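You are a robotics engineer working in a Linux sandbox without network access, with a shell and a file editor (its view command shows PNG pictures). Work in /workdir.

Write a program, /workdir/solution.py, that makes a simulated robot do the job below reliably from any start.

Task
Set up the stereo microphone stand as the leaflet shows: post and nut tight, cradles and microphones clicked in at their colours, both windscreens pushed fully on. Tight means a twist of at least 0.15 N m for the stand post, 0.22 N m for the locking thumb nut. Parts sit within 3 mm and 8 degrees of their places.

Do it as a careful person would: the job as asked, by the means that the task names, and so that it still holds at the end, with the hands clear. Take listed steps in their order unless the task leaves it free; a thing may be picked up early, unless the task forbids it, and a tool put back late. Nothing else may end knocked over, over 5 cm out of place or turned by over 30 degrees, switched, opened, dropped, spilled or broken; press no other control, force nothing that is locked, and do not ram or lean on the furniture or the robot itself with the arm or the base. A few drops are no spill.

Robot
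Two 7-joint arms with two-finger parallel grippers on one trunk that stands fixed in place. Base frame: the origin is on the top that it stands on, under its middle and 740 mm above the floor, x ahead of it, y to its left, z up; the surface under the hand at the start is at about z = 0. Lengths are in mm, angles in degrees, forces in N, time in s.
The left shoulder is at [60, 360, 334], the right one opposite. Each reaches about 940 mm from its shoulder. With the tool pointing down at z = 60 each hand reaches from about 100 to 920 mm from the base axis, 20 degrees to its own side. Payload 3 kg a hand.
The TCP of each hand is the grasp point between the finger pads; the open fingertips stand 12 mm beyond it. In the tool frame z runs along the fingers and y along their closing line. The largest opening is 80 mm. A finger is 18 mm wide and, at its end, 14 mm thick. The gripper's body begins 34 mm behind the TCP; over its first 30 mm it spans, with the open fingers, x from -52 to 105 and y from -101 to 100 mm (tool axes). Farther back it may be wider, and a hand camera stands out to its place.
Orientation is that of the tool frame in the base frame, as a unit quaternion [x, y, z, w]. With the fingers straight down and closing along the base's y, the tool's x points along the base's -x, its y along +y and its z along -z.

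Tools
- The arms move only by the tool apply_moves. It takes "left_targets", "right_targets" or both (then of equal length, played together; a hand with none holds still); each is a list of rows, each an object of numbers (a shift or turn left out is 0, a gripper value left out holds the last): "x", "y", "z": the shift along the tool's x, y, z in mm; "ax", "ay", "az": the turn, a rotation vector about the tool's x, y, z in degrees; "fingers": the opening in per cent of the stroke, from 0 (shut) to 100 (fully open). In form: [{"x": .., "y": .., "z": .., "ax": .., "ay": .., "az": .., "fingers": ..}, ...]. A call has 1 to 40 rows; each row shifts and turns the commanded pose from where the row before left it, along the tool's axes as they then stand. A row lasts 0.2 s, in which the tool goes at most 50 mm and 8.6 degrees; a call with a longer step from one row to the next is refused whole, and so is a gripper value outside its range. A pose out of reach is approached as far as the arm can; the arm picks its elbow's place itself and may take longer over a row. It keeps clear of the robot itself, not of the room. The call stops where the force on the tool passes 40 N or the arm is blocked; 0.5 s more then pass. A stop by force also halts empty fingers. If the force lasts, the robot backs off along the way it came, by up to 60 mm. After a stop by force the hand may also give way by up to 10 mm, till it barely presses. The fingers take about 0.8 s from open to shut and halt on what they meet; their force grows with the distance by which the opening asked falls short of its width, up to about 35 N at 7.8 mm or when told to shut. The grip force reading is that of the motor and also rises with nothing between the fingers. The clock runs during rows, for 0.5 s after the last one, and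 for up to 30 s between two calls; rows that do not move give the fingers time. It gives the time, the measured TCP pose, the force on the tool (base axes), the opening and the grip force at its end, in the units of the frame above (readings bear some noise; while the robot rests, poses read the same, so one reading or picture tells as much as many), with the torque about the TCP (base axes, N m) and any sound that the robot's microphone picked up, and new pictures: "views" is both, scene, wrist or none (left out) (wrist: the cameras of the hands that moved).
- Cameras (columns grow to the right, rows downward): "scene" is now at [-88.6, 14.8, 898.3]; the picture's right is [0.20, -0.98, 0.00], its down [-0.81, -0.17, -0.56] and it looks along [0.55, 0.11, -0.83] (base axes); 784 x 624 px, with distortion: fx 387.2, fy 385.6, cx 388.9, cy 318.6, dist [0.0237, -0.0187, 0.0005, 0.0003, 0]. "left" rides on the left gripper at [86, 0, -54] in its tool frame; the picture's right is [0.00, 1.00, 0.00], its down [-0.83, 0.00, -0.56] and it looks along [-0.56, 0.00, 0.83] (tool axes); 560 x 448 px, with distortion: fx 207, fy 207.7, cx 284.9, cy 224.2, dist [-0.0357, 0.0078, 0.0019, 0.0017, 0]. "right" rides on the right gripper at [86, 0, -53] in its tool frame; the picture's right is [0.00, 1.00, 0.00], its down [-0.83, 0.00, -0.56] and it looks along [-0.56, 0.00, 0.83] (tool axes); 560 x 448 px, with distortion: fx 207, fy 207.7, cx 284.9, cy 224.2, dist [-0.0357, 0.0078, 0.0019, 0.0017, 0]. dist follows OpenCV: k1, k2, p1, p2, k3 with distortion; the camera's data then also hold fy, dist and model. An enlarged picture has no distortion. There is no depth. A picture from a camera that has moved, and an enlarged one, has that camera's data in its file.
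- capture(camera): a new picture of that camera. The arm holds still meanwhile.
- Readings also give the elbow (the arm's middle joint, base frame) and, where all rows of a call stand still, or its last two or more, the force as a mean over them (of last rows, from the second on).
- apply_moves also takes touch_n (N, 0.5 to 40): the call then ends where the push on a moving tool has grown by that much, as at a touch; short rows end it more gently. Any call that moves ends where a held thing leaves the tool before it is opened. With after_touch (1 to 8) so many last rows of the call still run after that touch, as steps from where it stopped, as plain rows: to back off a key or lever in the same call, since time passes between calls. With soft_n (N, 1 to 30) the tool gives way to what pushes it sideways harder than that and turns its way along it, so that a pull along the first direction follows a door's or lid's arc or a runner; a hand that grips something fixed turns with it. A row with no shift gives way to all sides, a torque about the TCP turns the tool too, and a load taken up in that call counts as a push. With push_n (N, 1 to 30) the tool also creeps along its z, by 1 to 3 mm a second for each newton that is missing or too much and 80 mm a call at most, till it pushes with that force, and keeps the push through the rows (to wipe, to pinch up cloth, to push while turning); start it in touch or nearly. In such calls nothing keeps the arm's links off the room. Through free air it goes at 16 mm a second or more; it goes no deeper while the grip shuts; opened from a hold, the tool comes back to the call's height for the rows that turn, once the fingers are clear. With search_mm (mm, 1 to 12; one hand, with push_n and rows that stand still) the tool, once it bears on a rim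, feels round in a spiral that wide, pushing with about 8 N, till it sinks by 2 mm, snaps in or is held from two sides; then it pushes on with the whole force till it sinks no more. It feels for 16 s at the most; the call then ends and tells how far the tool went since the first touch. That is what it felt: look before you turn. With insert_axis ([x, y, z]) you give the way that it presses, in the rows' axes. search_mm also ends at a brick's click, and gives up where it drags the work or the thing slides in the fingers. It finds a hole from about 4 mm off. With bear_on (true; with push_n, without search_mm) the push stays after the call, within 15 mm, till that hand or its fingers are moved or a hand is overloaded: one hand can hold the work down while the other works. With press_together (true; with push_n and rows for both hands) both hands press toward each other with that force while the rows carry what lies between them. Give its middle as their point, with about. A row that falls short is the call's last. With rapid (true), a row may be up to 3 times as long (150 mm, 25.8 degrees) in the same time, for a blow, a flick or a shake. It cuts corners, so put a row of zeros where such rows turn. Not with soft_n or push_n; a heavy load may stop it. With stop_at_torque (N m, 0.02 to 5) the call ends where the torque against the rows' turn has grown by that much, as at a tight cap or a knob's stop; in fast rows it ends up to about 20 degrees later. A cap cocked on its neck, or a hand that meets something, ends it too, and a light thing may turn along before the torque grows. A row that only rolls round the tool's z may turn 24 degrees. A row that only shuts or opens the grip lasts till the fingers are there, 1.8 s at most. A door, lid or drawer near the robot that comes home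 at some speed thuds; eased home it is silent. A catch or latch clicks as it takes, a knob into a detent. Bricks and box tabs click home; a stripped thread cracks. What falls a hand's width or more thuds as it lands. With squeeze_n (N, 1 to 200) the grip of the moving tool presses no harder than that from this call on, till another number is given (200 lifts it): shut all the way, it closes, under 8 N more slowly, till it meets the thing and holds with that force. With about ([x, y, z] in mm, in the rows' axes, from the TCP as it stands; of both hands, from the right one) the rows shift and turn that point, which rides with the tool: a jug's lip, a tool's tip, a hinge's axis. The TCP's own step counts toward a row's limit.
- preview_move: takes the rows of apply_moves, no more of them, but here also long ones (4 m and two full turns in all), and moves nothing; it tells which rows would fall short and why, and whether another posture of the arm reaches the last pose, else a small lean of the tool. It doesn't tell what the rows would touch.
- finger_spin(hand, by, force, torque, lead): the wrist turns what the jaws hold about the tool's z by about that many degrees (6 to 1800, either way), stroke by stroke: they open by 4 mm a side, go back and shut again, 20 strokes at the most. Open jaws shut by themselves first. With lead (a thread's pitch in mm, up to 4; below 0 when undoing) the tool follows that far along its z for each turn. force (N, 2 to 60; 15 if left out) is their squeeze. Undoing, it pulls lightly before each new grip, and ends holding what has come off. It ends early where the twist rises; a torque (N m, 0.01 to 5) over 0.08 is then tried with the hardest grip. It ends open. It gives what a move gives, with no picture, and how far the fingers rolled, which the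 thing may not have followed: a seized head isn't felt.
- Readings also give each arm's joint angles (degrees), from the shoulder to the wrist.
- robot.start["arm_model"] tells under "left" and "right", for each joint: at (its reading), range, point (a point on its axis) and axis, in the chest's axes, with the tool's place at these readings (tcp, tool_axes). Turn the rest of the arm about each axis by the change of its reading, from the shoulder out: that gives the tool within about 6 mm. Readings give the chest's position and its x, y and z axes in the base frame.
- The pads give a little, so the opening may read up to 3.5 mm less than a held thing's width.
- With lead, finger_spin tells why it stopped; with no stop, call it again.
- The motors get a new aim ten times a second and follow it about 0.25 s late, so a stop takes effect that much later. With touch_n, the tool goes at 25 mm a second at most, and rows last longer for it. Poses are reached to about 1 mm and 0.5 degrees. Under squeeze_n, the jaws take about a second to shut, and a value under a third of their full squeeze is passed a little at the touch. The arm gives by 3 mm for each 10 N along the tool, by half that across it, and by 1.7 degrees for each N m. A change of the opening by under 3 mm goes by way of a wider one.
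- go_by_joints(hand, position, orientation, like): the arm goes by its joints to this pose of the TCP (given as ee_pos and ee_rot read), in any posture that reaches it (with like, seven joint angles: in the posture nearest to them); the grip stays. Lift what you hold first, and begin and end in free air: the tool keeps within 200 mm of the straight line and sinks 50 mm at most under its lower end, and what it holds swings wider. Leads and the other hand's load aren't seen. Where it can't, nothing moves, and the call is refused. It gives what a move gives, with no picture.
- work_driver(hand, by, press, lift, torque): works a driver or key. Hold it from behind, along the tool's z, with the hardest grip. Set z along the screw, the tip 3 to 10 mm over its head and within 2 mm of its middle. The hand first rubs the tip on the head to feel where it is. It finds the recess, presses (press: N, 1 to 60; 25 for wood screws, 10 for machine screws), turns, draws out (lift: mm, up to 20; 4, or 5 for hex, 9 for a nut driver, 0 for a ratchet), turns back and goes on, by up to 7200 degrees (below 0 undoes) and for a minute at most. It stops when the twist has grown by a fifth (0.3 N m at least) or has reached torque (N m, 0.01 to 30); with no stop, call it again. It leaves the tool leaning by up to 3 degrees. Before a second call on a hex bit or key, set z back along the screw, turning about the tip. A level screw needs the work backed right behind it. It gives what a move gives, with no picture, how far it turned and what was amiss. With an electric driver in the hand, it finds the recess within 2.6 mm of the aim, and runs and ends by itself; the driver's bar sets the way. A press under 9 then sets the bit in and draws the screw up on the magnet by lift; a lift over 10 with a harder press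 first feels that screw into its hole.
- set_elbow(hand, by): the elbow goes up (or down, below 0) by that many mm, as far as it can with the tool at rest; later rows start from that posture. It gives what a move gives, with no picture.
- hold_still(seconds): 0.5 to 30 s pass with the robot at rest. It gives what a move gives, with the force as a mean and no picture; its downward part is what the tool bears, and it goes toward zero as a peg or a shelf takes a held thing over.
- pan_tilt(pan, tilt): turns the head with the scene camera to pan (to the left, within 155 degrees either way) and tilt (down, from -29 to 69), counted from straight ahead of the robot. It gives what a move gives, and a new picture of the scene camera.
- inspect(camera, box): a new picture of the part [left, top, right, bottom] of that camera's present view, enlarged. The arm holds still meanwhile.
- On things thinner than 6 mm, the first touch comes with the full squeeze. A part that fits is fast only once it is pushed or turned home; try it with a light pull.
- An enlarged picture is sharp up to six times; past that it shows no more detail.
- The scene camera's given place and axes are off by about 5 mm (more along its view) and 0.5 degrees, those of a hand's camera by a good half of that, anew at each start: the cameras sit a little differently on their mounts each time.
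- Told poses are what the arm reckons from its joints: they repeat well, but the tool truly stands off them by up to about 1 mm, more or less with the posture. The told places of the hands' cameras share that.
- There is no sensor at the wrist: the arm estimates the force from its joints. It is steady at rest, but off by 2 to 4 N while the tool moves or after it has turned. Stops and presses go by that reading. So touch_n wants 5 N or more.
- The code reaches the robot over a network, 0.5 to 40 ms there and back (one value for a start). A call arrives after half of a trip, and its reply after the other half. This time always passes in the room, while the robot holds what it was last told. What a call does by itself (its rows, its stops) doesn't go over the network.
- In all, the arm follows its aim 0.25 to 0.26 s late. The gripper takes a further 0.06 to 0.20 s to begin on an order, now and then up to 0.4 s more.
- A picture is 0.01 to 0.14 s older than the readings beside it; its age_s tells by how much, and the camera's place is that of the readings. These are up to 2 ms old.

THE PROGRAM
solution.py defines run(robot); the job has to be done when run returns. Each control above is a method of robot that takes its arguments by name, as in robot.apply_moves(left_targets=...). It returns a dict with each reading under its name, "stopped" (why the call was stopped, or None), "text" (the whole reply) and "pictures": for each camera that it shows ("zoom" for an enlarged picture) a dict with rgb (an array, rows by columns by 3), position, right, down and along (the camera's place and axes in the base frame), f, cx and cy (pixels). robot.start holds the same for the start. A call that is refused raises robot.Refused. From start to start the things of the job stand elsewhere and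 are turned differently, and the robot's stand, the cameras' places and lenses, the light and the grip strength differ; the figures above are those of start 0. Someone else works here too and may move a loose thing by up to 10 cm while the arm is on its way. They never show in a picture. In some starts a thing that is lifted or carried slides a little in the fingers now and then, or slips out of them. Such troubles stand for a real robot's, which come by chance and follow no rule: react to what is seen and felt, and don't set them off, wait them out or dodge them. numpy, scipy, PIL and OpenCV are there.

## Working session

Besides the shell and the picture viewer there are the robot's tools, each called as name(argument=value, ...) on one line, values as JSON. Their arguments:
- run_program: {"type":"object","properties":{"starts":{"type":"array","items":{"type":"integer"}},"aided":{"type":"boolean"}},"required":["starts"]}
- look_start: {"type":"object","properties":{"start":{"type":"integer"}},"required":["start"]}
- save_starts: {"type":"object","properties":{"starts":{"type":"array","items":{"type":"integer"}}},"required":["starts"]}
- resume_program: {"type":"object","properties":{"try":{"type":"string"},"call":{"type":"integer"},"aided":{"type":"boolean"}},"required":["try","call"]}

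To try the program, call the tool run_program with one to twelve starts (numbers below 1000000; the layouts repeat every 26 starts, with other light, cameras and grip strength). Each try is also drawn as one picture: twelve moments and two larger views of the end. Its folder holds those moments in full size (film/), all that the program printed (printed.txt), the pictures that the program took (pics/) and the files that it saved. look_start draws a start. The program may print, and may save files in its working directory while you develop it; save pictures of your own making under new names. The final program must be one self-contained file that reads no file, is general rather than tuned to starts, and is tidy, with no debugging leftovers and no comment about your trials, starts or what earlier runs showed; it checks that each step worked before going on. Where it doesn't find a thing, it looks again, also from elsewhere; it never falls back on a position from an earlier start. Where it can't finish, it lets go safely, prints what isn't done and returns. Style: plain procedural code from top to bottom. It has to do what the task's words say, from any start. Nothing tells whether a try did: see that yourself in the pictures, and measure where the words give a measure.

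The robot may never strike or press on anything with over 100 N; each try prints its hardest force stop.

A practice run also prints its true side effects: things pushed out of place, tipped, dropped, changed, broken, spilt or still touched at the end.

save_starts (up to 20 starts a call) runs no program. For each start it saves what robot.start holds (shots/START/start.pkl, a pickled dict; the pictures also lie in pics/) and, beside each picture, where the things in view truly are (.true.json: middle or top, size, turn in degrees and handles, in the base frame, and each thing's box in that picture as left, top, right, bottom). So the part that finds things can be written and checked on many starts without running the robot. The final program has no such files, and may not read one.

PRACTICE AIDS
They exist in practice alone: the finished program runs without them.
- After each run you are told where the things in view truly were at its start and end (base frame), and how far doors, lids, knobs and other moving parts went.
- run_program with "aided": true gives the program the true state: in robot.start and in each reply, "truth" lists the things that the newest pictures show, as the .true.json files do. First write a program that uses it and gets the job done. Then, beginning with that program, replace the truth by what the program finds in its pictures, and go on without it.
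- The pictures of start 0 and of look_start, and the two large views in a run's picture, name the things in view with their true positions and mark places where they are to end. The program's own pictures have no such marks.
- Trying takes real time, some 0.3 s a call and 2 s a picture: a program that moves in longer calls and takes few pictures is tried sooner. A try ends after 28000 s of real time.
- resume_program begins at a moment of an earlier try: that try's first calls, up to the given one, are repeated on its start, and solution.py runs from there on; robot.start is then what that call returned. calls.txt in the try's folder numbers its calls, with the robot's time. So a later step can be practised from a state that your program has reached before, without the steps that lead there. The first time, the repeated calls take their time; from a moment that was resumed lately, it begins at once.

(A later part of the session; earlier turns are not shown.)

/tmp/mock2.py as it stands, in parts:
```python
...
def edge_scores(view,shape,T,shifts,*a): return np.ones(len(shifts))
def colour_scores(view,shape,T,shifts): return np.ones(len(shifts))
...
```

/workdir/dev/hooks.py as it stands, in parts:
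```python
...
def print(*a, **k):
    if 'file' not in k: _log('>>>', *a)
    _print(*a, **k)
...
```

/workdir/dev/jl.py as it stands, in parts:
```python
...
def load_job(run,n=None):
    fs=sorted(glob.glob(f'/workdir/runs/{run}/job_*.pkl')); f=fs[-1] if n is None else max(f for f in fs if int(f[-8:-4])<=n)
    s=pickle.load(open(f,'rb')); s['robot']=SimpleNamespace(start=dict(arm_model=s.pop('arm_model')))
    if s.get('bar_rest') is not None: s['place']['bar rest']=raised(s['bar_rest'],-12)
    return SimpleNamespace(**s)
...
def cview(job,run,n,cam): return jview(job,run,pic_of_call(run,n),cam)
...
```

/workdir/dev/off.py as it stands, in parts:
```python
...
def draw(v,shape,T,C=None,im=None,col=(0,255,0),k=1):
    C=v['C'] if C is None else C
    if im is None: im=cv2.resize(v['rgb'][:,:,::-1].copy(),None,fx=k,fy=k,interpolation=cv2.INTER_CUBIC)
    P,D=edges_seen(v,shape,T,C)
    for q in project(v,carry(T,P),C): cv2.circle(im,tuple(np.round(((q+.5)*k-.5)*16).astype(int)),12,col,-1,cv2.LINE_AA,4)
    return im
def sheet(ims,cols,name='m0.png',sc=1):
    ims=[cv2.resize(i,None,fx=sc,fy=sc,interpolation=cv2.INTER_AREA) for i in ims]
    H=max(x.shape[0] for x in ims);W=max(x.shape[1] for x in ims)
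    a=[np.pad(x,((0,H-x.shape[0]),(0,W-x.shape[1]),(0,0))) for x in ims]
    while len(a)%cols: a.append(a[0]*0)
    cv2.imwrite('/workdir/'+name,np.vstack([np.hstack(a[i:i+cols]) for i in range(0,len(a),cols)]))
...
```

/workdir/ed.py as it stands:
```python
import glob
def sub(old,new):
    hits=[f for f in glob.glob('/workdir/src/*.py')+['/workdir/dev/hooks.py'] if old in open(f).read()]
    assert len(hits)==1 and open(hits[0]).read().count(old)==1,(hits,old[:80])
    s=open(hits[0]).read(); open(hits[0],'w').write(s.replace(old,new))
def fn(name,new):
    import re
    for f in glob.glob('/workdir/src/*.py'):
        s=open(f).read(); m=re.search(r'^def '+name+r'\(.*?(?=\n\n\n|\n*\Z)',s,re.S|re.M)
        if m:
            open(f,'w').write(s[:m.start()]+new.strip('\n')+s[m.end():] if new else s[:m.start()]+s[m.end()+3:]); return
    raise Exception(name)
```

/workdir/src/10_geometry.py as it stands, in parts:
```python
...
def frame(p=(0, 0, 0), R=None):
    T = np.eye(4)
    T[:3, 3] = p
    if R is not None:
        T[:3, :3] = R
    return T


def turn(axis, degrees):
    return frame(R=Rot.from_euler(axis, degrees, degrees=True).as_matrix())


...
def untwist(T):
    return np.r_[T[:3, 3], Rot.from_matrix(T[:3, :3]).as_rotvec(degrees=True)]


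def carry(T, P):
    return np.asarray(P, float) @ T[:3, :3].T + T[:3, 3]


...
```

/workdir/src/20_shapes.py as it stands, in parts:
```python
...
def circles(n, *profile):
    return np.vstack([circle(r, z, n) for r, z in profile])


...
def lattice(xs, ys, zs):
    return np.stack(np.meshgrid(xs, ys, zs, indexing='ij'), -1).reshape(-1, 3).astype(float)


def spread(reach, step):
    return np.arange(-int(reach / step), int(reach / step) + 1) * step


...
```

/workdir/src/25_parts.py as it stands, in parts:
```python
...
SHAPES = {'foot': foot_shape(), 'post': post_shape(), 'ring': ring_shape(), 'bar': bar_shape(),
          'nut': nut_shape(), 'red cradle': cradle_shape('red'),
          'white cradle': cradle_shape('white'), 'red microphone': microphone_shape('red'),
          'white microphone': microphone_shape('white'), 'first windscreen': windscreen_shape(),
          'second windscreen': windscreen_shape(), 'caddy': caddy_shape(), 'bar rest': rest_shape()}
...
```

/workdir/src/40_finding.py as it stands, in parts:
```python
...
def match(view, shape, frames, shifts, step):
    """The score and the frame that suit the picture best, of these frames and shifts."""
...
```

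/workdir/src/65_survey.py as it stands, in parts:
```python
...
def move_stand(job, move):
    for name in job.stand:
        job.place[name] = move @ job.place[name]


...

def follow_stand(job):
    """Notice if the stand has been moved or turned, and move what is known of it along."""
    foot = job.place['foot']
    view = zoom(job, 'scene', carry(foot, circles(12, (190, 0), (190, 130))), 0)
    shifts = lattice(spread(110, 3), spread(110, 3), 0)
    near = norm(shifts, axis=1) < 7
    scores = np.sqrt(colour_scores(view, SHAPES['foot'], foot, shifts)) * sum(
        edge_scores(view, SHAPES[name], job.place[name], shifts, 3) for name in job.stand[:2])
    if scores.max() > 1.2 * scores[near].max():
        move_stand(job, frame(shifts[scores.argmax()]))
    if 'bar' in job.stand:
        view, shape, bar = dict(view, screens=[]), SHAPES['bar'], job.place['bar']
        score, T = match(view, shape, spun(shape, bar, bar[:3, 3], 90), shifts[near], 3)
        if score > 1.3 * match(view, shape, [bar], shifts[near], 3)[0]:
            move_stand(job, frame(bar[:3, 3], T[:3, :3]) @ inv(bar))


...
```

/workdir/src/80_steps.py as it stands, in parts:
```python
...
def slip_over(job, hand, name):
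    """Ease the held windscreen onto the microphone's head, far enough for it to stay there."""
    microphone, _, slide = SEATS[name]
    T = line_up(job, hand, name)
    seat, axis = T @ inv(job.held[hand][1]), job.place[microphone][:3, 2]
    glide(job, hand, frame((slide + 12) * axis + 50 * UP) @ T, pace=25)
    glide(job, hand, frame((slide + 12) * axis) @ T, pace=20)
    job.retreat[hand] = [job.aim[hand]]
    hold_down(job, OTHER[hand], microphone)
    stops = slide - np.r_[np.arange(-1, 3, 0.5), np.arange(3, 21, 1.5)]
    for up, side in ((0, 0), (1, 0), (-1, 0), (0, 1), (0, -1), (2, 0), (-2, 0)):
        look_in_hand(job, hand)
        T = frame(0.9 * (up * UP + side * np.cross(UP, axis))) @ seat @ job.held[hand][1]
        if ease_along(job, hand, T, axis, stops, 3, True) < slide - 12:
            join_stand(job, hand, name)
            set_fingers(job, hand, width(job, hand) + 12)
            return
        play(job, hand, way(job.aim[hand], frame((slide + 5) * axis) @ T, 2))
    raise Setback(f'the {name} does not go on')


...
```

```bash
cd /workdir && grep -c "STAND MOVED" runs/031*/log.txt runs/029*/log.txt | tr '\n' ' '; echo; grep -h -B0 "STAND MOVED" runs/031*/log.txt runs/029*/log.txt; cat > /tmp/t.py <<'E'
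exec(open('/workdir/dev/jl.py').read())
run='031_start94'
job=load_job(run,529); v=cview(job,run,531,'scene')
im=None
for n in job.stand: im=draw(v,SHAPES[n],job.place[n],im=im)
sheet([v['rgb'][:,:,::-1],im],2)
E
python3 /tmp/t.py
```

```text
runs/031_start85/log.txt:0 runs/031_start86/log.txt:1 runs/031_start87/log.txt:1 runs/031_start88/log.txt:1 runs/031_start89/log.txt:1 runs/031_start90/log.txt:1 runs/031_start91/log.txt:1 runs/031_start92/log.txt:0 runs/031_start93/log.txt:0 runs/031_start94/log.txt:4 runs/031_start95/log.txt:1 runs/031_start96/log.txt:0 runs/029_start61/log.txt:0 runs/029_start62/log.txt:0 runs/029_start63/log.txt:0 runs/029_start64/log.txt:0 runs/029_start65/log.txt:0 runs/029_start66/log.txt:0 runs/029_start67/log.txt:0 runs/029_start68/log.txt:0 runs/029_start69/log.txt:0 runs/029_start70/log.txt:0 runs/029_start71/log.txt:0 runs/029_start72/log.txt:0 
[210 509s]   STAND MOVED [468.3  70.6   8.9] z[ 0. -0.  1.] xb-30.4
--
[193 500s]   STAND MOVED [474.4  45.    8.9] z[0. 0. 1.] xb-27.9
--
[192 493s]   STAND MOVED [470.6  73.9   9.1] z[0. 0. 1.] xb-36.4
--
[187 482s]   STAND MOVED [546.  -43.9   8.8] z[-0.  0.  1.] xb-17.0
--
[192 501s]   STAND MOVED [520.3  34.1   8.7] z[-0.  0.  1.] xb-25.4
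--
[191 488s]   STAND MOVED [517.7  70.5   8.9] z[-0.  0.  1.] xb-25.3
--
[182 478s]   STAND MOVED [525.    3.9   9. ] z[-0.  0.  1.] xb-22.8
--
[435 789s]   STAND MOVED [525.    3.9   9. ] z[-0.  0.  1.] xb-25.8
--
[531 921s]   STAND MOVED [525.2   4.5   9. ] z[0. 0. 1.] xb-71.1
--
[771 1371s]   STAND MOVED [525.1   4.5   9. ] z[0. 0. 1.] xb-62.1
--
[587 992s]   STAND MOVED [520.9  -3.6   8.9] z[0. 0. 1.] xb-12.5
```

View /workdir/m0.png

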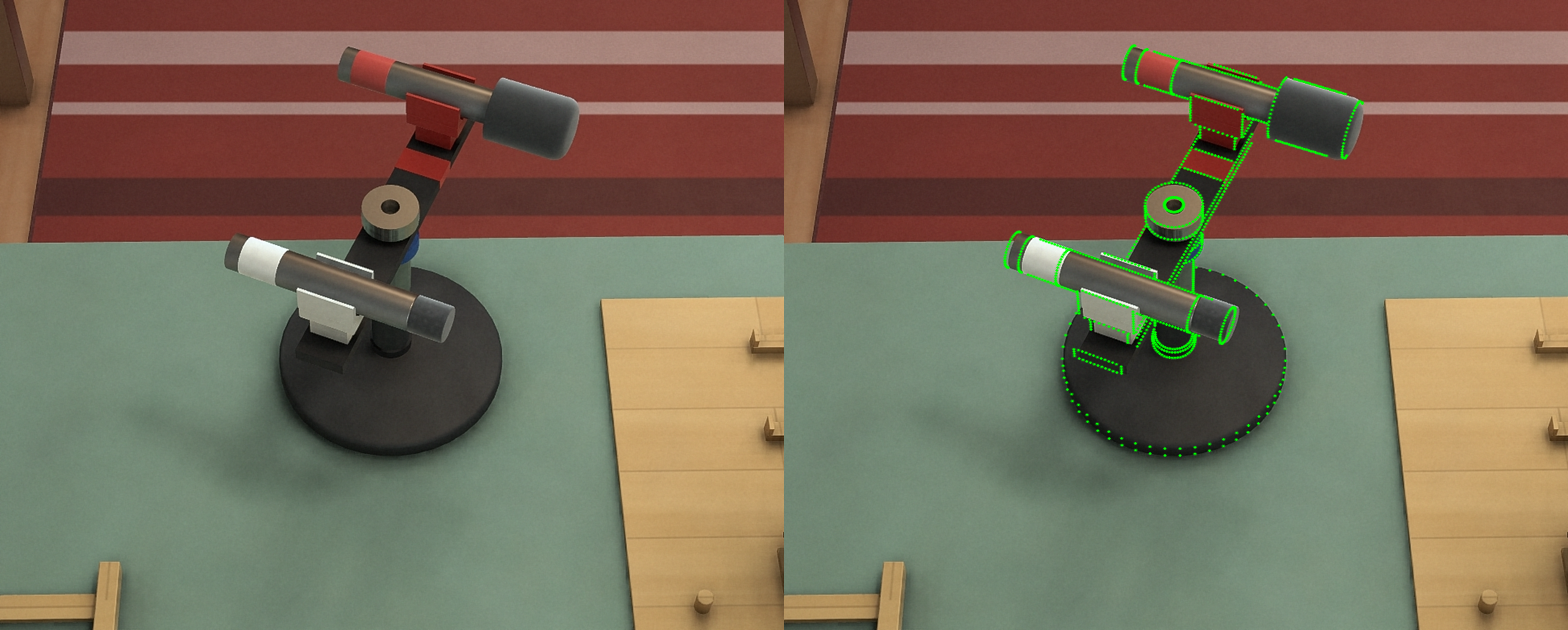

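```bash
cd /workdir && PYTHONPATH=/workdir python3 - <<'E'
from ed import *
fn('follow_stand','''def stand_score(job, view, move, shifts):
    """How well the picture suits the bar and all that is on it, after this move of the stand."""
    places = {name: move @ job.place[name] for name in job.stand[3:]}
    view = dict(view, screens=[(SHAPES[name], inv(T)) for name, T in places.items()])
    return sum((0.5 + colour_scores(view, SHAPES[name], T, shifts))
               * edge_scores(view, SHAPES[name], T, shifts, 3)
               for name, T in places.items() if name != 'nut').max()


def follow_stand(job):
    """Notice if the stand has been moved or turned, and move what is known of it along."""
    foot = job.place['foot']
    view = zoom(job, 'scene', carry(foot, circles(12, (190, 0), (190, 130))), 0)
    shifts = lattice(spread(110, 3), spread(110, 3), 0)
    near = norm(shifts, axis=1) < 7
    scores = np.sqrt(colour_scores(view, SHAPES['foot'], foot, shifts)) * sum(
        edge_scores(view, SHAPES[name], job.place[name], shifts, 3) for name in job.stand[:2])
    if scores.max() > 1.2 * scores[near].max():
        move_stand(job, frame(shifts[scores.argmax()]))
    if 'bar' in job.stand:
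        axis = frame(job.place['bar'][:3, 3])
        moves = [axis @ turn('z', yaw) @ inv(axis) for yaw in range(0, 360, 3)]
        scores = [stand_score(job, view, move, shifts[near]) for move in moves]
        if max(scores) > 1.3 * scores[0]:
            move_stand(job, moves[np.argmax(scores)])
''')
E
cat > dev/tfollow.py <<'E'
exec(open('/workdir/dev/jl.py').read())
import sys,copy
rng=np.random.default_rng(0)
for run in sys.argv[1:]:
  o=[]
  for f in sorted(glob.glob(f'/workdir/runs/{run}/job_*.pkl')):
    n=int(f[-8:-4]); job=load_job(run,n)
    if 'nut' not in job.stand or n>(535 if run=='031_start94' else 9999): continue
    k=next(int(l.split()[0]) for l in open(f'/workdir/runs/{run}/calls.txt') if 'inspect' in l and int(l.split()[0])>n)
    v=cview(job,run,k,'scene')
    def zoom(job,*a): v['screens']=[(SHAPES[k],inv(job.place[k])) for k in job.stand]; return v
    B=job.place['bar']; t=time.process_time(); follow_stand(job); d0=untwist(inv(B)@job.place['bar']); t=time.process_time()-t
    ax=frame(B[:3,3]); move_stand(job,frame(np.r_[rng.uniform(-60,60,2),0])@ax@turn('z',rng.uniform(-60,60))@inv(ax)); follow_stand(job); d1=untwist(inv(B)@job.place['bar'])
    o.append(f'{len(job.stand)}:{norm(d0[:3]):.0f}/{d0[5]:.0f} {norm(d1[:3]):.0f}/{d1[5]:.0f} {t:.0f}s')
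  print(run,' | '.join(o),flush=True)
E
(python3 dev/tfollow.py 031_start94 031_start85 031_start86 > /tmp/a.txt 2>&1 &); timeout 500 python3 dev/tfollow.py 031_start87 031_start88 031_start92; cat /tmp/a.txt
```

```text
031_start87 5:0/-3 5/-4 4s | 6:0/-0 4/2 4s | 7:0/-0 5/2 5s | 8:0/0 5/0 7s | 9:0/0 5/1 8s | 10:0/0 3/2 8s
031_start88 5:0/-9 6/-9 4s | 6:0/-0 6/-0 4s | 7:0/-0 7/-0 5s | 7:0/-0 6/0 5s | 8:0/0 8/1 7s | 9:0/0 6/1 8s | 10:0/0 5/1 8s
031_start92 5:0/-0 8/-0 4s | 6:0/-0 7/-1 4s | 7:0/-0 4/-0 5s | 8:0/-0 8/1 7s | 9:0/-0 8/1 7s | 10:0/-0 8/0 7s
031_start94 5:0/-6 8/-7 4s | 6:0/-0 7/2 4s | 7:0/0 8/-1 5s | 8:0/0 8/0 7s | 9:0/-0 8/1 7s | 10:0/-0 6/2 8s
031_start85 5:0/-0 6/-3 4s | 6:0/-0 6/-0 4s | 6:0/-0 5/-0 5s | 7:0/-0 6/0 5s | 8:0/-0 8/1 7s | 9:0/0 6/1 8s | 10:0/0 58/-176 7s
```

```bash
cd /workdir && cat > /tmp/t.py <<'E'
exec(open('/workdir/dev/jl.py').read())
import sys
for run in sys.argv[1:]:
  o=[]
  for f in sorted(glob.glob(f'/workdir/runs/{run}/job_*.pkl')):
    n=int(f[-8:-4]); job=load_job(run,n)
    if n>(535 if run=='031_start94' else 9999): continue
    k=next(int(l.split()[0]) for l in open(f'/workdir/runs/{run}/calls.txt') if 'inspect' in l and int(l.split()[0])>n)
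    view=cview(job,run,k,'scene'); view['screens']=[(SHAPES[k],inv(job.place[k])) for k in job.stand]
    foot=job.place['foot']
    shifts = lattice(spread(110, 3), spread(110, 3), 0); near = norm(shifts, axis=1) < 7; far=norm(shifts,axis=1)>15
    s=''
    for names in (job.stand[:2],[n for n in job.stand if n in ('foot','post','ring','nut')]):
      scores = np.sqrt(colour_scores(view, SHAPES['foot'], foot, shifts)) * sum(edge_scores(view, SHAPES[name], job.place[name], shifts, 3) for name in names)
      s+=f'{shifts[scores.argmax()][:2].astype(int).tolist()}{scores[far].max()/scores[near].max():.1f}'.replace(' ','')
    o.append(f'{len(job.stand)}:'+s)
  print(run,' '.join(o),flush=True)
E
python3 /tmp/t.py 031_start85 031_start92 031_start94 031_start88
```

```text
031_start85 1:[0,0]0.2[0,0]0.2 2:[-3,0]0.3[-3,0]0.3 3:[-3,0]0.3[0,0]0.2 4:[-3,0]0.3[0,0]0.5 5:[-3,0]0.5[0,0]0.4 6:[0,0]0.6[-3,0]0.4 6:[-6,-3]0.6[-3,0]0.4 7:[0,0]0.6[-3,0]0.5 8:[-6,-3]0.7[-3,-3]0.4 9:[-6,-3]0.8[-3,0]0.5 10:[-6,-3]0.8[-3,0]0.5
031_start92 1:[0,0]0.3[0,0]0.3 2:[-3,0]0.3[-3,0]0.3 3:[-6,0]0.3[0,0]0.2 4:[0,0]0.4[0,0]0.4 5:[-6,0]0.4[0,0]0.4 6:[-6,0]0.4[0,0]0.4 7:[-6,0]0.4[0,0]0.4 8:[-6,0]0.4[0,0]0.4 9:[-9,0]0.6[0,0]0.3 10:[-6,0]0.5[0,0]0.3
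031_start94 1:[0,0]0.4[0,0]0.4 2:[0,0]0.3[0,0]0.3 3:[-3,0]0.4[0,0]0.1 4:[-3,0]0.4[-3,0]0.4 5:[-6,0]0.5[-3,0]0.4 6:[-6,0]0.4[0,0]0.4 7:[-6,0]0.5[0,0]0.4 8:[-6,0]0.4[-3,0]0.4 9:[-9,0]0.4[-3,0]0.5 10:[-6,0]0.5[-3,0]0.5
031_start88 1:[0,0]0.3[0,0]0.3 2:[-3,0]0.3[-3,0]0.3 3:[-3,0]0.3[-3,0]0.2 4:[-3,0]0.3[0,0]0.4 5:[-6,0]0.4[-3,0]0.4 6:[-6,0]0.4[-3,0]0.4 7:[-6,0]0.4[-3,0]0.4 7:[-6,0]0.4[-3,0]0.4 8:[-6,0]0.5[-3,0]0.4 9:[-6,0]0.5[-3,0]0.4 10:[-6,0]0.5[-3,0]0.4
```

```bash
cd /workdir && PYTHONPATH=/workdir python3 - <<'E'
from ed import *
sub('''        edge_scores(view, SHAPES[name], job.place[name], shifts, 3) for name in job.stand[:2])
''','''        edge_scores(view, SHAPES[name], job.place[name], shifts, 3)
        for name in job.stand[:5] if name != 'bar')
''')
E
(python3 dev/tfollow.py 031_start85 031_start86 031_start96 > /tmp/a.txt 2>&1 &) ; sed -n '/second windscreen is on/,$p' runs/031_start86/log.txt | cut -c1-330; echo; grep -B12 -A3 "does not reach" runs/031_start91/log.txt | cut -c1-220
```

```text
[606 1028s] >>> The second windscreen is on.
[611 1032s]   TRUE wind[375,59,179]/-30/90
[616 1038s]   close nut 2 0.88 [468.4  69.8 146.7] z[ 0. -0.  1.] xb-30.4 d [ 0.1 -0.3 -0.4 -0.  -0.  -0. ] 0.2s
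[624 1048s]   closed 30.4 [-0.39 -0.05  0.77  0.3  -0.28 -0.08] [-2.0, -1.9, -0.1]
[625 1061s]   ! finger_spin ['fingers rolled: 25.0', 'strokes: 2']
[626 1062s] >>> Setback: the nut did not hold its twist.
[633 1067s]   TRUE 
[638 1073s]   close nut 2 0.88 [468.2  69.8 147.1] z[ 0. -0.  1.] xb-30.4 d [-0.2  0.1  0.4 -0.  -0.  -0. ] 0.2s
[645 1081s]   closed 30.4 [-0.16 -0.3  -0.3  -0.28  0.39 -0.08] [-1.2, -1.3, -1.3]
[646 1093s]   ! finger_spin ['fingers rolled: 1.0', 'strokes: 2', 'stopped: the twist at the wrist rose to the torque asked for']
[650 1099s] >>> The stand is set up.

[406 755s]   close red microphone 2 0.81 [586.2  38.4 179.5] z[-0.42 -0.91  0.  ] xb107.4 d [ 0.9  0.6  0.4  0.2 -0.1 -0.1] 0.4s
[406 755s]   CONFIRM red microphone [ 0.7   0.03 -0.82]
[406 755s] >>> The red microphone is on.
[406 755s] ===== white microphone real 1845
[411 758s]   TRUE crad[586,38,166]/-25/0 micr[585,36,180]/-25/11
[413 766s]   near white microphone 0.88 [ 580.1 -109.4   22.5] z[ 0.86  0.5  -0.  ] xb29.4 moved [ 1.2 -0.4 -1.3]
[413 766s]   plan white microphone right 40.7 [ 568.  -116.5   28. ] z[-0. -0. -1.] xb-149.7 (40, 20) 2.2s
[416 771s]   plan white microphone right 42.0 [ 591.5 -102.7   29.9] z[ 0.21  0.13 -0.97] xb-149.7 (40, 20) 2.4s
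[422 782s]   closed 19.3 [-0.01 -0.01  0.04  0.08 -0.03 -0.11] [0.9, -0.3, 0.3]
[424 784s]   close white microphone 1 0.85 [ 580.2 -109.5   88.3] z[ 0.86  0.51 -0.  ] xb40.8 d [-0.2 -0.   0.9 -0.  -0.4 -0.2] 0.2s
[435 832s]   feed 20 -1 -> -0.9 [566.4 223.2  33.4] z[-0.06 -0.07 -1.  ] xb49.0 [1.3, 1.7, 2.3]
[438 838s]   ! apply_moves ['right hand out of reach, approached as far as the arm can: row 5 (row 5: the arm is stretched; short by 29.0 mm and 0.0 degrees)']
[438 838s] >>> Setback: the right arm does not reach [569. 226. 330.].
[442 850s] ===== white microphone real 1995
[446 850s]   TRUE micr[574,233,19]/-41/11
[446 850s]   near white microphone 0.00 [598.5  79.4  18.9] z[ 0.92 -0.39 -0.  ] xb-23.2 moved [-3.6  4.9  0. ]
```

```bash
cd /workdir && for s in 85 86 87 88 89 90 91 92 93 94 95 96; do echo -n "$s: "; grep "finger_spin" runs/031_start$s/log.txt | sed -e "s/.*rolled: //" -e "s/', 'strokes: /\//" -e "s/', 'stopped: the twist at the wrist rose to the torque asked for'\]/T/" -e "s/'\]//" | tr '\n' ' '; echo; done; grep -o "\(nut\|post\|bar\)\[[0-9,-]*\]/[-0-9]*/[0-9]*" runs/031_start86/log.txt | tr '\n' ' '; cat /tmp/a.txt
```

```text
85: 900.0/7 159.0/4T 1.0/2T 900.0/6 552.0/5T 1.0/2T 14.0/2T 
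86: 900.0/7 160.0/4T 1.0/2T 900.0/6 552.0/5T 1.0/2T 25.0/2 1.0/2T 
87: 900.0/7 144.0/4T 2.0/2T 900.0/6 533.0/5T 25.0/2 2.0/2T 14.0/2T 
88: 900.0/7 173.0/4T 25.0/1 0.0/2T 900.0/6 552.0/5T 25.0/1 1.0/2T 10.0/2T 
89: 900.0/7 169.0/4T 15.0/2T 900.0/6 532.0/5T 1.0/2T 9.0/2T 
90: 900.0/7 159.0/4T 1.0/2T 900.0/6 542.0/5T 1.0/2T 15.0/2T 
91: 900.0/7 149.0/4T 14.0/2T 900.0/6 552.0/5T 1.0/2T 14.0/2T 
92: 900.0/7 164.0/4T 1.0/2T 900.0/6 531.0/5T 1.0/2T 14.0/2T 
93: 900.0/7 158.0/4T 0.0/2T 900.0/6 551.0/5T 1.0/2T 1.0/2T 
94: 900.0/7 145.0/4T 1.0/2T 900.0/6 542.0/5T 1.0/2T 
95: 900.0/7 144.0/4T 2.0/2T 900.0/6 631.0/7T 25.0/1 2.0/2T 1.0/2T 
96: 900.0/7 154.0/4T 1.0/2T 900.0/6 542.0/5T 25.0/1 2.0/2T 14.0/2T 
bar[398,300,31]/90/0 post[393,-90,71]/90/0 nut[585,294,17]/81/0 post[468,70,96]/94/0 bar[469,70,148]/-28/0 nut[585,297,17]/100/0 bar[468,69,148]/-31/0 nut[468,70,154]/62/0 
```

```bash
cd /workdir && sed -n '/===== second windscreen/,$p' runs/031_start93/log.txt | cut -c1-200 | grep -v "near\|plan" | head -44; cat /tmp/a.txt; for s in 85 86 87 88 89 90 91 92 93 94 95 96; do echo -n "$s: "; grep "eased" runs/031_start$s/log.txt | awk '{printf "%s ",$4}'; echo; done
```

```text
[474 840s] ===== second windscreen real 1962
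[479 845s]   TRUE wind[472,14,179]/-30/90
[491 860s]   closed 34.9 [ 0.83  0.29 -0.64  0.   -0.37 -0.02] [-0.2, -0.2, 0.0]
[497 871s]   close white microphone 2 0.75 [368.9 137.1 180.3] z[-0.49 -0.87 -0.01] xb-109.9 d [-0.6 -0.9  0.1  0.9 -0.5  0.6] 0.5s
[498 871s]   close second windscreen 1 0.93 [389.3 117.1 236.2] z[-0.5  -0.87  0.02] xb46.2 d [-1.  -0.4 -0.6  0.  -0.5 -0.1] 0.2s
[514 895s]   lean 7 [ 0.43  0.47 -0.32] [-4.5, -2.6, 9.8]
[515 895s]   close second windscreen 1 0.93 [331.   71.7 179.4] z[-0.49 -0.87 -0.01] xb-108.5 d [ 0.3  0.1  0.3 -0.   0.  -0.1] 0.2s
[535 920s]   eased 26.6 [-0.56  0.32 -0.16] [0.8, 2.6, 5.7]
[537 922s]   close second windscreen 1 0.94 [334.4  76.9 179.3] z[-0.49 -0.87 -0.01] xb-109.2 d [-0.2  0.4 -0.1 -0.   0.   0. ] 0.2s
[556 946s]   eased 27.8 [ 0.97 -0.55 -0.28] [3.2, 4.1, 3.9]
[558 947s]   close second windscreen 1 0.93 [334.8  77.3 180.6] z[-0.49 -0.87 -0.01] xb-109.6 d [-0.1 -0.4 -0.2  0.   0.1 -0.1] 0.2s
[572 966s]   eased 28.4 [-0.46  0.25  0.48] [4.1, 5.5, 5.4]
[574 967s]   close second windscreen 1 0.92 [335.1  77.1 178.5] z[-0.49 -0.87 -0.01] xb-136.6 d [ 0.2  0.1  0.1 -0.   0.   0.1] 0.2s
[595 994s]   eased 25.9 [-0.96  0.55 -0.12] [1.1, 4.3, 2.6]
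[597 996s]   close second windscreen 1 0.94 [335.9  76.7 179. ] z[-0.49 -0.87 -0.01] xb-135.9 d [-0.1  0.1  0.  -0.   0.  -0. ] 0.2s
[613 1016s]   eased 28.5 [ 0.33 -0.19  0.19] [3.0, 5.8, 3.9]
[615 1018s]   close second windscreen 1 0.93 [334.3  77.2 180. ] z[-0.49 -0.87 -0.01] xb-84.3 d [-0.1 -0.2  0.2  0.  -0.1 -0. ] 0.2s
[630 1036s]   eased 29.3 [-0.17  0.11 -0.96] [4.8, 5.3, 2.8]
[632 1038s]   close second windscreen 1 0.94 [335.   76.8 181.1] z[-0.49 -0.87 -0.01] xb-127.2 d [ 0.1  0.   0.1 -0.  -0.  -0. ] 0.2s
[651 1061s]   eased 28.3 [ 0.69 -0.41  0.96] [2.9, 6.6, 5.2]
[652 1063s] >>> Setback: the second windscreen does not go on.
[667 1095s]   feed 20 -1 -> 0.5 [ 398.6 -288.1   32.2] z[ 0. -0. -1.] xb102.0 [-5.6, -6.8, -0.6]
[671 1101s] ===== second windscreen real 2435
[675 1101s]   TRUE wind[397,-289,27]/12/90 crad[370,136,166]/-30/0 crad[501,63,166]/-29/0 micr[500,61,180]/-30/6
[685 1115s]   closed 34.6 [ 0.2  -0.04  0.01  0.08 -0.07 -0.2 ] [-0.3, -1.2, 0.4]
[691 1122s]   close white microphone 2 0.87 [370.3 136.9 179.9] z[-0.49 -0.87 -0.  ] xb-71.5 d [ 1.4 -0.2 -0.1 -0.5  0.3  0.1] 0.5s
[692 1122s]   close second windscreen 1 0.80 [341.6 145.3 236.8] z[-0.5  -0.87 -0.01] xb-125.5 d [-0.6 -0.2 -0.4  0.  -0.   0.1] 0.2s
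[703 1140s]   lean 7 [0.06 0.08 0.04] [-4.2, -3.5, 8.3]
[704 1140s]   close second windscreen 1 0.82 [332.8  71.1 179.6] z[-0.49 -0.87  0.  ] xb-5.3 d [-0.  -0.1  0.2  0.   0.2 -0.2] 0.1s
[729 1174s]   eased 12.3 [-0.04  0.02  0.29] [-2.8, -3.3, -0.1]
[752 1205s]   eased -1.1 [-0.11  0.06  0.32] [-6.5, -7.5, -1.0]
[762 1220s]   close white microphone 2 0.97 [370.5 136.5 179.9] z[-0.5  -0.86  0.01] xb39.9 d [ 0.2 -0.3 -0.  -0.3  0.2 -0.7] 0.4s
[762 1220s]   close second windscreen 2 0.74 [354.3 108.8 179.5] z[-0.5  -0.87  0.  ] xb38.1 d [-0.3 -0.2 -0.2 -0.3  0.2 -0.3] 0.6s
[762 1220s]   CONFIRM second windscreen [-0.5   0.    0.11]
[762 1220s] >>> The second windscreen is on.
[767 1224s]   TRUE bar[436,99,148]/-30/0 wind[342,88,179]/-30/90 micr[370,135,180]/-30/11
[772 1230s]   close nut 2 0.78 [434.6  99.5 147.2] z[0. 0. 1.] xb-30.0 d [ 0.7  0.1  0.   0.   0.  -0. ] 0.2s
[778 1238s]   closed 30.4 [-0.39 -0.09  0.12  0.02  0.11  0.04] [0.2, 1.0, -0.4]
[779 1250s]   ! finger_spin ['fingers rolled: 1.0', 'strokes: 2', 'stopped: the twist at the wrist rose to the torque asked for']
[783 1257s] >>> The stand is set up.
85: 13.5 -0.4 13.0 -1.0 
86: 13.2 -1.1 13.3 -1.1 
87: 28.3 28.6 27.9 13.7 -1.0 12.6 -0.8 
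88: 13.6 -0.9 13.4 -1.0 
89: 13.3 -0.6 13.4 -1.0 
90: 20.3 28.5 29.2 13.4 -0.9 28.1 12.8 -0.6 
91: 27.8 29.1 12.3 -0.7 12.9 -0.8 
92: 13.5 -0.9 13.1 -0.5 
93: 14.5 -1.0 26.6 27.8 28.4 25.9 28.5 29.3 28.3 12.3 -1.1 
94: 13.1 -1.1 
95: 12.9 -0.6 13.3 -0.9 
96: 13.0 -1.0 13.7 -1.0 
```

```bash
cd /workdir && cat > dev/tease.py <<'E'
import re,sys,numpy as np
run=sys.argv[1]
L=open(f'runs/{run}/log.txt').read().split('\n')
tr={}
for l in open(f'runs/{run}/trace.txt'):
    p=l.split()
    if p[3]=='r':
        a=re.findall(r'\[([^\]]*)\]',l); tr[int(p[0])]=(np.array(a[0].split(),float),np.array(a[1].split(),float))
last=None
for l in L:
    m=re.match(r'\[(\d+) .*close \w+ windscreen 1 .* z\[([^\]]*)\]',l)
    if m: last=(int(m[1]),np.array(m[2].split(),float))
    m=re.match(r'\[(\d+) .*eased (\S+)',l)
    if m and last and float(m[2])>5:
        n=int(m[1]); ax=last[1]/np.linalg.norm(last[1]); sd=np.cross([0,0,1],ax); ks=[k for k in range(last[0]+1,n+1) if k in tr]
        d={k:32-(float(m[2])+(tr[k][0]-tr[n][0])@ax) for k in ks}
        idle=np.mean([tr[k][1] for k in ks if -3<d[k]<-1],0)
        print(n,' '.join(f"{d[k]:.0f}:{(tr[k][1]-idle)@ax:.1f},{(tr[k][1]-idle)@sd:.0f},{(tr[k][1]-idle)[2]:.0f}" for k in ks if d[k]>0.5))
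        last=None
E
for s in 93 87 90 91 85; do echo $s; python3 dev/tease.py 031_start$s; done; cat /tmp/a.txt
```

```text
93
439 1:-1.7,0,-0 1:-1.2,-0,-0 2:-0.0,0,-0 2:-0.4,0,-1 4:-0.4,0,-0 5:0.5,1,-0 6:-0.5,-0,-0 8:-0.3,-2,-1 9:0.0,0,-1 11:-0.0,0,-0 13:-0.5,-0,-1 13:-0.4,2,-1 15:-1.1,1,1 17:-0.6,-0,1 18:-1.6,0,0
535 1:0.6,-0,-0 1:0.6,-1,-0 1:-0.3,1,-0 1:-0.5,1,-0 3:-1.7,-1,-0 3:-1.7,-1,-1 4:-1.8,-2,-1 5:2.4,-0,0 5:6.1,-1,2
556 1:0.2,1,1 1:-0.1,1,1 1:1.1,1,0 2:1.1,1,1 2:0.9,1,0 3:2.6,0,-1 4:5.4,1,-1
572 1:0.3,-0,-1 1:0.4,-0,-1 1:-0.2,-0,0 1:-0.2,-1,0 2:-0.8,-0,0 3:0.5,-1,-0 4:3.5,0,1
595 1:0.7,-1,1 1:0.8,-1,2 2:-1.1,-0,1 2:-0.9,-1,1 3:-1.1,-1,1 4:-1.3,-2,0 4:2.9,-3,1 6:1.4,-2,-1 6:5.3,-2,-1
613 2:0.9,-0,-1 2:1.2,-0,-1 3:1.5,0,-0 3:1.4,-0,-0 4:4.0,0,1
630 1:1.4,-1,-2 1:1.4,-1,-2 2:1.4,2,-1 3:3.4,1,-1
651 1:0.8,2,1 1:0.8,2,1 2:0.3,3,-0 2:0.4,3,-0 3:2.8,0,0 4:3.5,-0,1
729 1:0.0,-1,-0 1:-0.1,-1,-1 1:-0.3,-1,-0 3:-0.7,-1,-0 3:-0.8,-0,0 3:-0.5,-0,-0 5:-1.2,-1,-0 6:-0.8,-2,1 8:-1.1,0,1 10:-0.8,-1,0 10:-1.0,-1,0 12:-1.5,0,1 13:-1.1,0,-0 15:-1.3,-0,1 16:-0.7,0,2 18:0.4,0,-0 20:-0.7,-1,1
87
507 1:0.7,-1,0 1:0.7,-1,0 1:0.6,-1,0 2:0.5,-1,-0 2:0.5,-2,-0 3:1.4,-0,-0 4:4.1,1,-0
523 1:0.5,-0,-1 1:0.4,-0,-1 2:0.3,0,-1 2:0.4,0,-1 3:1.1,0,-1 3:4.1,1,-1
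540 1:0.3,-0,1 1:0.2,-0,1 1:0.3,0,1 1:0.6,1,1 3:1.0,1,1 3:1.2,1,1 3:3.0,1,1 4:4.0,2,0
570 1:0.1,0,-0 1:-0.3,-0,-0 2:0.2,-0,-1 2:0.4,-0,-1 3:0.5,-1,-1 4:0.5,-1,-0 6:-0.2,-1,-1 7:0.5,-0,-1 8:-0.8,-1,-1 10:-0.2,-1,-1 11:-0.6,-1,-1 13:-0.7,-1,-2 14:-0.6,-0,-1 15:-0.7,-1,-1 17:-0.5,-1,-1 18:-0.6,-1,-0
662 1:-0.3,0,0 1:-0.4,0,1 1:-1.0,0,0 1:-1.1,0,0 3:-1.2,-0,-0 3:-1.0,-0,-0 5:0.1,-1,0 6:-0.1,0,0 8:-0.5,0,1 9:-1.4,0,1 11:-1.5,-0,2 12:-1.7,1,1 13:-2.2,1,1 16:-1.9,-1,1 17:-1.7,-1,1 18:-1.6,0,-1 19:-2.3,-1,1
90
424 1:1.2,1,1 2:1.4,-1,-0 2:1.6,-1,1 2:1.5,-1,1 4:2.1,1,-0 5:1.9,2,-1 7:-0.2,-0,-0 9:0.9,-0,1 9:2.2,1,-0 12:3.5,-0,1
444 1:1.2,0,1 1:0.9,0,1 2:1.5,1,0 2:0.7,1,0 3:1.5,-0,-1 4:4.6,1,-3
463 1:0.1,-1,0 1:0.2,-1,0 2:1.1,-1,1 2:1.1,-1,1 3:3.2,0,1
489 1:1.2,-1,-0 1:1.3,-1,-0 2:1.8,-0,0 2:1.8,-1,-0 3:0.6,-0,-0 4:1.4,-2,-2 5:2.2,-0,-1 7:2.3,-1,-2 9:-0.1,-2,-1 10:0.8,-1,-1 11:0.3,-1,-0 13:1.3,-1,1 14:2.2,-2,1 16:1.2,-1,-2 17:1.6,-1,-2 19:3.0,0,0
578 1:0.6,-1,-1 1:0.4,-1,-0 2:-0.4,-1,-1 2:-0.3,-1,-1 3:-0.2,-3,-1 3:0.2,-2,-1 4:3.6,-2,-1
604 1:-1.6,-0,1 1:-2.1,-2,1 2:-1.3,-2,1 3:-0.7,-1,1 3:-1.1,-1,1 4:0.2,0,1 6:0.0,-1,2 7:1.4,-1,-1 9:-0.2,-2,0 10:-0.7,-1,1 12:1.3,-2,-0 13:-0.6,1,-1 15:-0.7,1,-0 15:-0.1,1,-3 18:-0.6,2,-2 19:0.0,-0,-0
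91
542 1:0.3,0,-0 1:0.2,-0,-0 3:0.4,-1,0 3:0.5,-1,0 3:1.9,1,1 4:3.9,1,1
559 1:-0.6,1,1 1:-0.4,1,2 2:1.5,-1,-1 2:1.5,-1,-1 2:2.1,-0,0 2:2.8,0,-0 3:5.2,2,0
589 1:-1.1,0,-1 1:-0.4,-0,-1 2:0.6,-1,-1 2:-0.3,-1,-1 3:1.8,1,0 5:0.2,2,1 6:1.9,4,-1 7:0.9,3,1 9:0.9,4,2 11:1.8,1,-2 12:-1.2,-0,-1 13:0.8,-0,-1 15:0.4,-1,1 16:0.5,0,0 19:0.4,-1,1 20:0.8,1,-0
689 1:-0.7,1,-1 1:-2.4,1,-1 1:-2.0,0,-0 2:-0.5,2,-1 2:-1.0,1,-1 3:-0.4,1,-0 5:0.8,-1,0 6:-0.2,-1,-0 7:-0.4,-2,-0 9:0.3,-1,-1 10:-0.3,0,-1 12:0.1,0,-0 13:0.0,0,-0 15:-0.5,-1,0 16:-0.8,1,-1 18:0.9,1,-0 19:-0.9,-0,-1
85
601 2:-0.4,1,-0 2:-0.1,1,-1 3:-1.0,1,-1 3:-0.8,1,-1 5:0.0,0,1 6:-0.5,1,-1 8:0.4,0,1 9:0.8,-1,-0 10:1.6,1,-0 12:-1.1,2,1 13:-0.1,1,-1 15:0.3,-0,-1 16:-0.1,0,-1 18:1.1,1,0 18:-0.2,0,1
702 1:0.5,1,2 2:-1.2,1,3 3:-1.5,2,0 4:1.1,-2,-0 5:0.4,1,2 7:-0.2,1,-0 8:-1.0,-1,0 10:-0.2,1,-1 11:0.3,-2,1 13:1.8,-2,0 14:-0.5,-1,0 16:0.5,1,1 17:-0.0,0,-2 19:0.4,-1,-2
```

```bash
cd /workdir && cat /tmp/a.txt; pgrep -af tfollow; PYTHONPATH=/workdir python3 - <<'E'
from ed import *
sub('''    for up, side in ((0, 0), (1, 0), (-1, 0), (0, 1), (0, -1), (2, 0), (-2, 0)):
''','''    for up, side in ((0, 0), (0, 1), (0, -1), (-1, 0), (1, 0), *product((-1, 1), repeat=2),
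                     (-2, 0), (2, 0)):
''')
E
sleep 100; cat /tmp/a.txt
```

```text
031_start85 5:0/-0 2/-1 4s | 6:0/-0 2/2 4s | 6:0/-0 3/-1 5s | 7:0/-0 2/0 5s | 8:0/-0 3/1 7s | 9:0/0 3/-1 7s | 10:0/0 6/0 8s
```

```bash
cd /workdir && for s in 85 86 87 88 89 90 91 92 93 94 95 96; do echo -n "$s: "; grep "feed\|=====" runs/031_start$s/log.txt | awk '{if ($3=="=====") printf "|%s ",substr($4,1,1) substr($5,1,1); else printf "%s ",$7}'; echo; done; echo; cat runs/031_start*/log.txt | grep " close " | sed -E 's/.*close (red |white |first |second )?([a-z]+) ([12]) ([0-9.]+).*/\2\3 \4/' | sort -k1,1 -k2,2n | awk '{if(c[$1]++<5) s[$1]=s[$1]" "$2} END{for(k in s) print k,c[k],s[k]}' | sort
```

```text
85: |pr 4.1 |rr -0.2 |br -0.8 |nr 6.7 |rc -0.0 |wc |wc -0.6 |rm 1.0 -0.0 0.7 |wm 0.8 -0.6 0.7 |fw |sw 
86: |pr 4.7 |rr 0.0 |br -0.1 |nr |nr 6.5 |rc -0.3 |wc 0.3 |rm |wm 0.5 |rm 1.2 |fw |sw 
87: |pr 5.5 |rr 0.1 |br -0.1 |nr 5.8 |rc -0.4 |wc 0.1 |rm 0.6 -1.0 0.8 |wm 0.6 |fw |sw 
88: |pr 4.4 |rr 0.1 |br 0.0 |nr 5.7 |rc -0.3 |wc -0.9 |rm |wm 1.5 0.1 1.5 |rm 1.7 |fw |sw 
89: |pr 5.3 |rr -0.1 |br 0.1 |nr 6.5 |rc -0.2 |wc -0.5 |rm 0.7 |wm 0.8 |fw |sw 
90: |pr 3.7 |rr 0.2 |br -0.8 |nr 6.3 |rc 0.5 |wc 0.6 |rm 0.7 |wm 1.2 |fw |sw 
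91: |pr 4.7 |rr 0.5 |br -0.6 |nr 6.2 |rc -0.7 |wc 0.4 |rm 0.4 -0.8 0.6 |wm -0.9 |wm 0.8 |fw |sw 
92: |pr 4.6 |rr 0.2 |br -0.3 |nr 5.5 |rc -0.1 |wc -0.3 |rm 0.8 |wm 0.7 |fw |sw 
93: |pr 4.6 |rr 0.2 |br 13.5 -0.6 |nr 6.4 |rc -0.6 |wc -0.5 |rm 0.7 |wm 1.0 |fw |sw 0.5 |sw 
94: |pr 4.7 |rr -0.2 |br -0.8 |nr 6.5 |rc -0.7 |wc -0.6 |rm 2.0 |wm 0.9 -0.0 0.5 |fw |sw -0.4 |sw 1.3 |sw 0.1 |sw 0.5 |sw 0.7 |sw 0.8 |sw 0.5 
95: |pr 4.8 |rr 0.2 |br -0.2 |nr 6.2 |rc -0.6 |wc -0.7 |rm 0.9 |wm 3.9 3.9 3.8 0.8 |fw |sw 
96: |pr 4.5 |rr -0.5 |br -0.7 |nr 6.5 |rc |wc -0.2 |rc 0.7 -0.9 |rm 0.3 |wm 1.7 |fw |sw 

bar1 12  0.64 0.71 0.72 0.72 0.75
bar2 42  0.59 0.59 0.63 0.65 0.68
cradle1 31  0.50 0.71 0.72 0.76 0.76
cradle2 118  0.48 0.52 0.53 0.58 0.58
foot2 12  0.81 0.81 0.82 0.82 0.83
microphone1 32  0.67 0.82 0.83 0.84 0.84
microphone2 111  0.12 0.13 0.14 0.14 0.15
nut1 12  0.95 0.96 0.96 0.97 0.97
nut2 25  0.44 0.44 0.47 0.67 0.78
post1 12  0.75 0.78 0.78 0.84 0.85
post2 49  0.49 0.50 0.54 0.54 0.56
ring1 12  0.94 0.96 0.96 0.97 0.97
ring2 12  0.47 0.57 0.80 0.90 0.91
windscreen1 63  0.74 0.77 0.77 0.78 0.78
windscreen2 23  0.55 0.58 0.59 0.64 0.65
```

```bash
cd /workdir && cat /tmp/a.txt; sed -n '/white cradle is on/,/red cradle is on/p' runs/031_start96/log.txt | cut -c1-200; echo; sed -n '/===== white micro/,/white microphone is on/p' runs/031_start95/log.txt | cut -c1-200
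```

```text
031_start85 5:0/-0 2/-1 4s | 6:0/-0 2/2 4s | 6:0/-0 3/-1 5s | 7:0/-0 2/0 5s | 8:0/-0 3/1 7s | 9:0/0 3/-1 7s | 10:0/0 6/0 8s
[229 535s] >>> The white cradle is on.
[229 535s] ===== red cradle real 1436
[234 540s]   TRUE crad[343,12,166]/-25/0
[236 544s]   near red cradle 0.94 [333.2  67.9   7.8] z[0.01 0.01 1.  ] xb80.4 moved [-0.9  0.4 -1.2]
[236 544s]   plan red cradle left 36.2 [333.4  68.   37. ] z[ 0.49 -0.08 -0.87] xb-9.6 (47, 27) 0.2s
[239 551s]   plan red cradle left 36.1 [333.3  68.2  37. ] z[ 0.49 -0.08 -0.87] xb-9.2 (47, 27) 0.2s
[247 561s]   closed 26.7 [-0.42 -0.49 -0.18 -0.1   0.24  0.37] [-1.0, 0.5, -0.8]
[249 562s]   close red cradle 1 0.83 [332.3  68.2  73.9] z[ 0. -0.  1.] xb80.3 d [ 0.8  0.4 -0.5  0.  -0.2 -0.3] 0.1s
[260 581s]   feed 20 -1 -> 0.7 [410.7 307.   36.3] z[-0.49  0.07 -0.87] xb171.5 [-3.4, -0.1, 4.6]
[264 586s]   near red cradle 0.60 [409.8 305.6   4.4] z[0.03 0.06 1.  ] xb-98.8 moved [ 0.  -1.2 -5.4]
[264 586s]   near red cradle 0.90 [409.3 306.8   7.9] z[ 0.01 -0.    1.  ] xb81.0 moved [-1.5 -0.2 -1.1]
[264 586s]   afresh red cradle [409.3 306.8   7.9] z[ 0.01 -0.    1.  ] xb81.0 [0.9] 0.3s
[264 586s]   plan red cradle left 0.1 [409.5 306.8  37. ] z[ 0. -0. -1.] xb171.0 (47, 27) 0.0s
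[266 588s]   plan red cradle left 0.1 [409.8 306.9  37. ] z[ 0.  0. -1.] xb171.2 (47, 27) 0.0s
[270 594s]   closed 26.5 [-0.26 -0.07 -0.14 -0.1   0.24 -0.22] [1.1, 0.0, -0.8]
[276 601s]   close bar 2 0.70 [411.9 -19.8 137.9] z[-0. -0.  1.] xb-26.8 d [-0.1 -0.5 -0.5  0.   0.  -1.3] 0.5s
[277 601s]   close red cradle 1 0.72 [503.  -65.7 182.4] z[ 0. -0.  1.] xb-25.8 d [-1.   0.1  0.5 -0.   0.3  0.1] 0.1s
[285 611s]   ! apply_moves ['heard: snap']
[285 611s]   feed 13 -2.5 -> -0.9 [479.  -52.9 175.5] z[-0. -0. -1.] xb63.2 [0.5, -0.6, 0.8]
[291 616s]   close red cradle 2 0.82 [479.2 -53.6 146.5] z[ 0. -0.  1.] xb-27.2 d [ 0.1  0.5  0.5  0.1  0.1 -0.4] 0.4s
[291 616s]   CONFIRM red cradle [ 0.34  0.14 -0.32]
[291 616s] >>> The red cradle is on.

[296 626s] ===== white microphone real 1609
[301 630s]   TRUE micr[592,-29,180]/-18/11
[303 635s]   near white microphone 0.89 [ 549.  -189.7   22.9] z[-0.23 -0.97  0.01] xb77.1 moved [-2.9 -0.7 -0.8]
[303 635s]   plan white microphone right 6.1 [ 555.6 -161.5   28.1] z[-0.   -0.01 -1.  ] xb-103.1 (40, 20) 0.7s
[305 638s]   plan white microphone right 6.1 [ 555.4 -161.5   28.1] z[-0.   -0.01 -1.  ] xb-103.1 (40, 20) 0.7s
[311 647s]   closed 19.1 [-0.14 -0.31 -0.24 -0.1   0.11  0.26] [-0.2, 0.3, -1.4]
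[317 653s]   close white cradle 2 0.81 [449.7  19.9 147. ] z[ 0. -0.  1.] xb-18.6 d [ 0.1 -0.3 -0.9  0.  -0.   0.3] 0.3s
[318 653s]   close white microphone 1 0.67 [423.1  28.3 215.5] z[-0.33 -0.94 -0.07] xb-108.3 d [ 0.5 -0.3 -0.3  0.  -3.8  0.6] 0.2s
[328 664s]   ! apply_moves ['heard: snap']
[329 665s]   feed 15 0.5 -> 3.9 [459.   47.3 183.5] z[-0.02 -0.06 -1.  ] xb-108.0 [-1.9, 3.0, 6.1]
[330 666s]   ! apply_moves ['heard: pop']
[337 673s]   ! apply_moves ['heard: snap']
[338 674s]   feed 15 0.5 -> 3.9 [459.3  48.  183.5] z[-0.02 -0.06 -1.  ] xb-108.0 [-3.2, -1.4, 5.1]
[339 676s]   ! apply_moves ['heard: pop']
[348 685s]   ! apply_moves ['heard: snap']
[349 686s]   feed 15 0.5 -> 3.8 [458.8  46.5 183.5] z[-0.02 -0.06 -1.  ] xb-108.0 [-2.3, 1.5, 6.0]
[350 687s]   ! apply_moves ['heard: pop']
[355 691s]   close white cradle 2 0.71 [449.2  19.  146.8] z[ 0. -0.  1.] xb-18.2 d [-0.6 -0.8 -0.2 -0.  -0.   0.4] 0.2s
[356 691s]   close white microphone 1 0.90 [423.2  28.5 212.8] z[-0.31 -0.95 -0.07] xb-106.4 d [-0.4 -0.3  2.2  0.  -3.9 -0.5] 0.2s
[365 701s]   feed 15 0.5 -> 0.8 [457.9  46.4 185.5] z[-0.04 -0.13 -0.99] xb-108.1 [-0.7, 0.1, -0.4]
[371 706s]   close white cradle 2 0.83 [449.5  19.  146.7] z[ 0. -0.  1.] xb-18.3 d [ 0.3 -0.  -0.2  0.   0.  -0.1] 0.3s
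[371 706s]   close white microphone 2 0.74 [448.6  18.3 178.9] z[-0.31 -0.95  0.  ] xb61.5 d [-0.1 -0.1 -1.3 -0.2  0.1  0. ] 0.6s
[371 706s]   CONFIRM white microphone [-0.27  0.6   0.22]
[378 716s]   ! apply_moves ['heard: snap']
[378 716s]   lean 8.5 [0.26 0.46 0.51] [-0.2, 1.0, 2.0]
[384 720s]   close white cradle 2 0.85 [449.2  18.7 147. ] z[ 0. -0.  1.] xb-18.2 d [-0.3 -0.4  0.3 -0.  -0.   0.1] 0.3s
[384 720s]   close white microphone 2 0.81 [449.3  19.  179.8] z[-0.31 -0.95  0.01] xb65.5 d [ 0.7  0.7  0.9 -0.1  0.  -0.1] 0.6s
[384 720s]   CONFIRM white microphone [ 0.33  0.03 -1.1 ]
[384 720s] >>> The white microphone is on.
```

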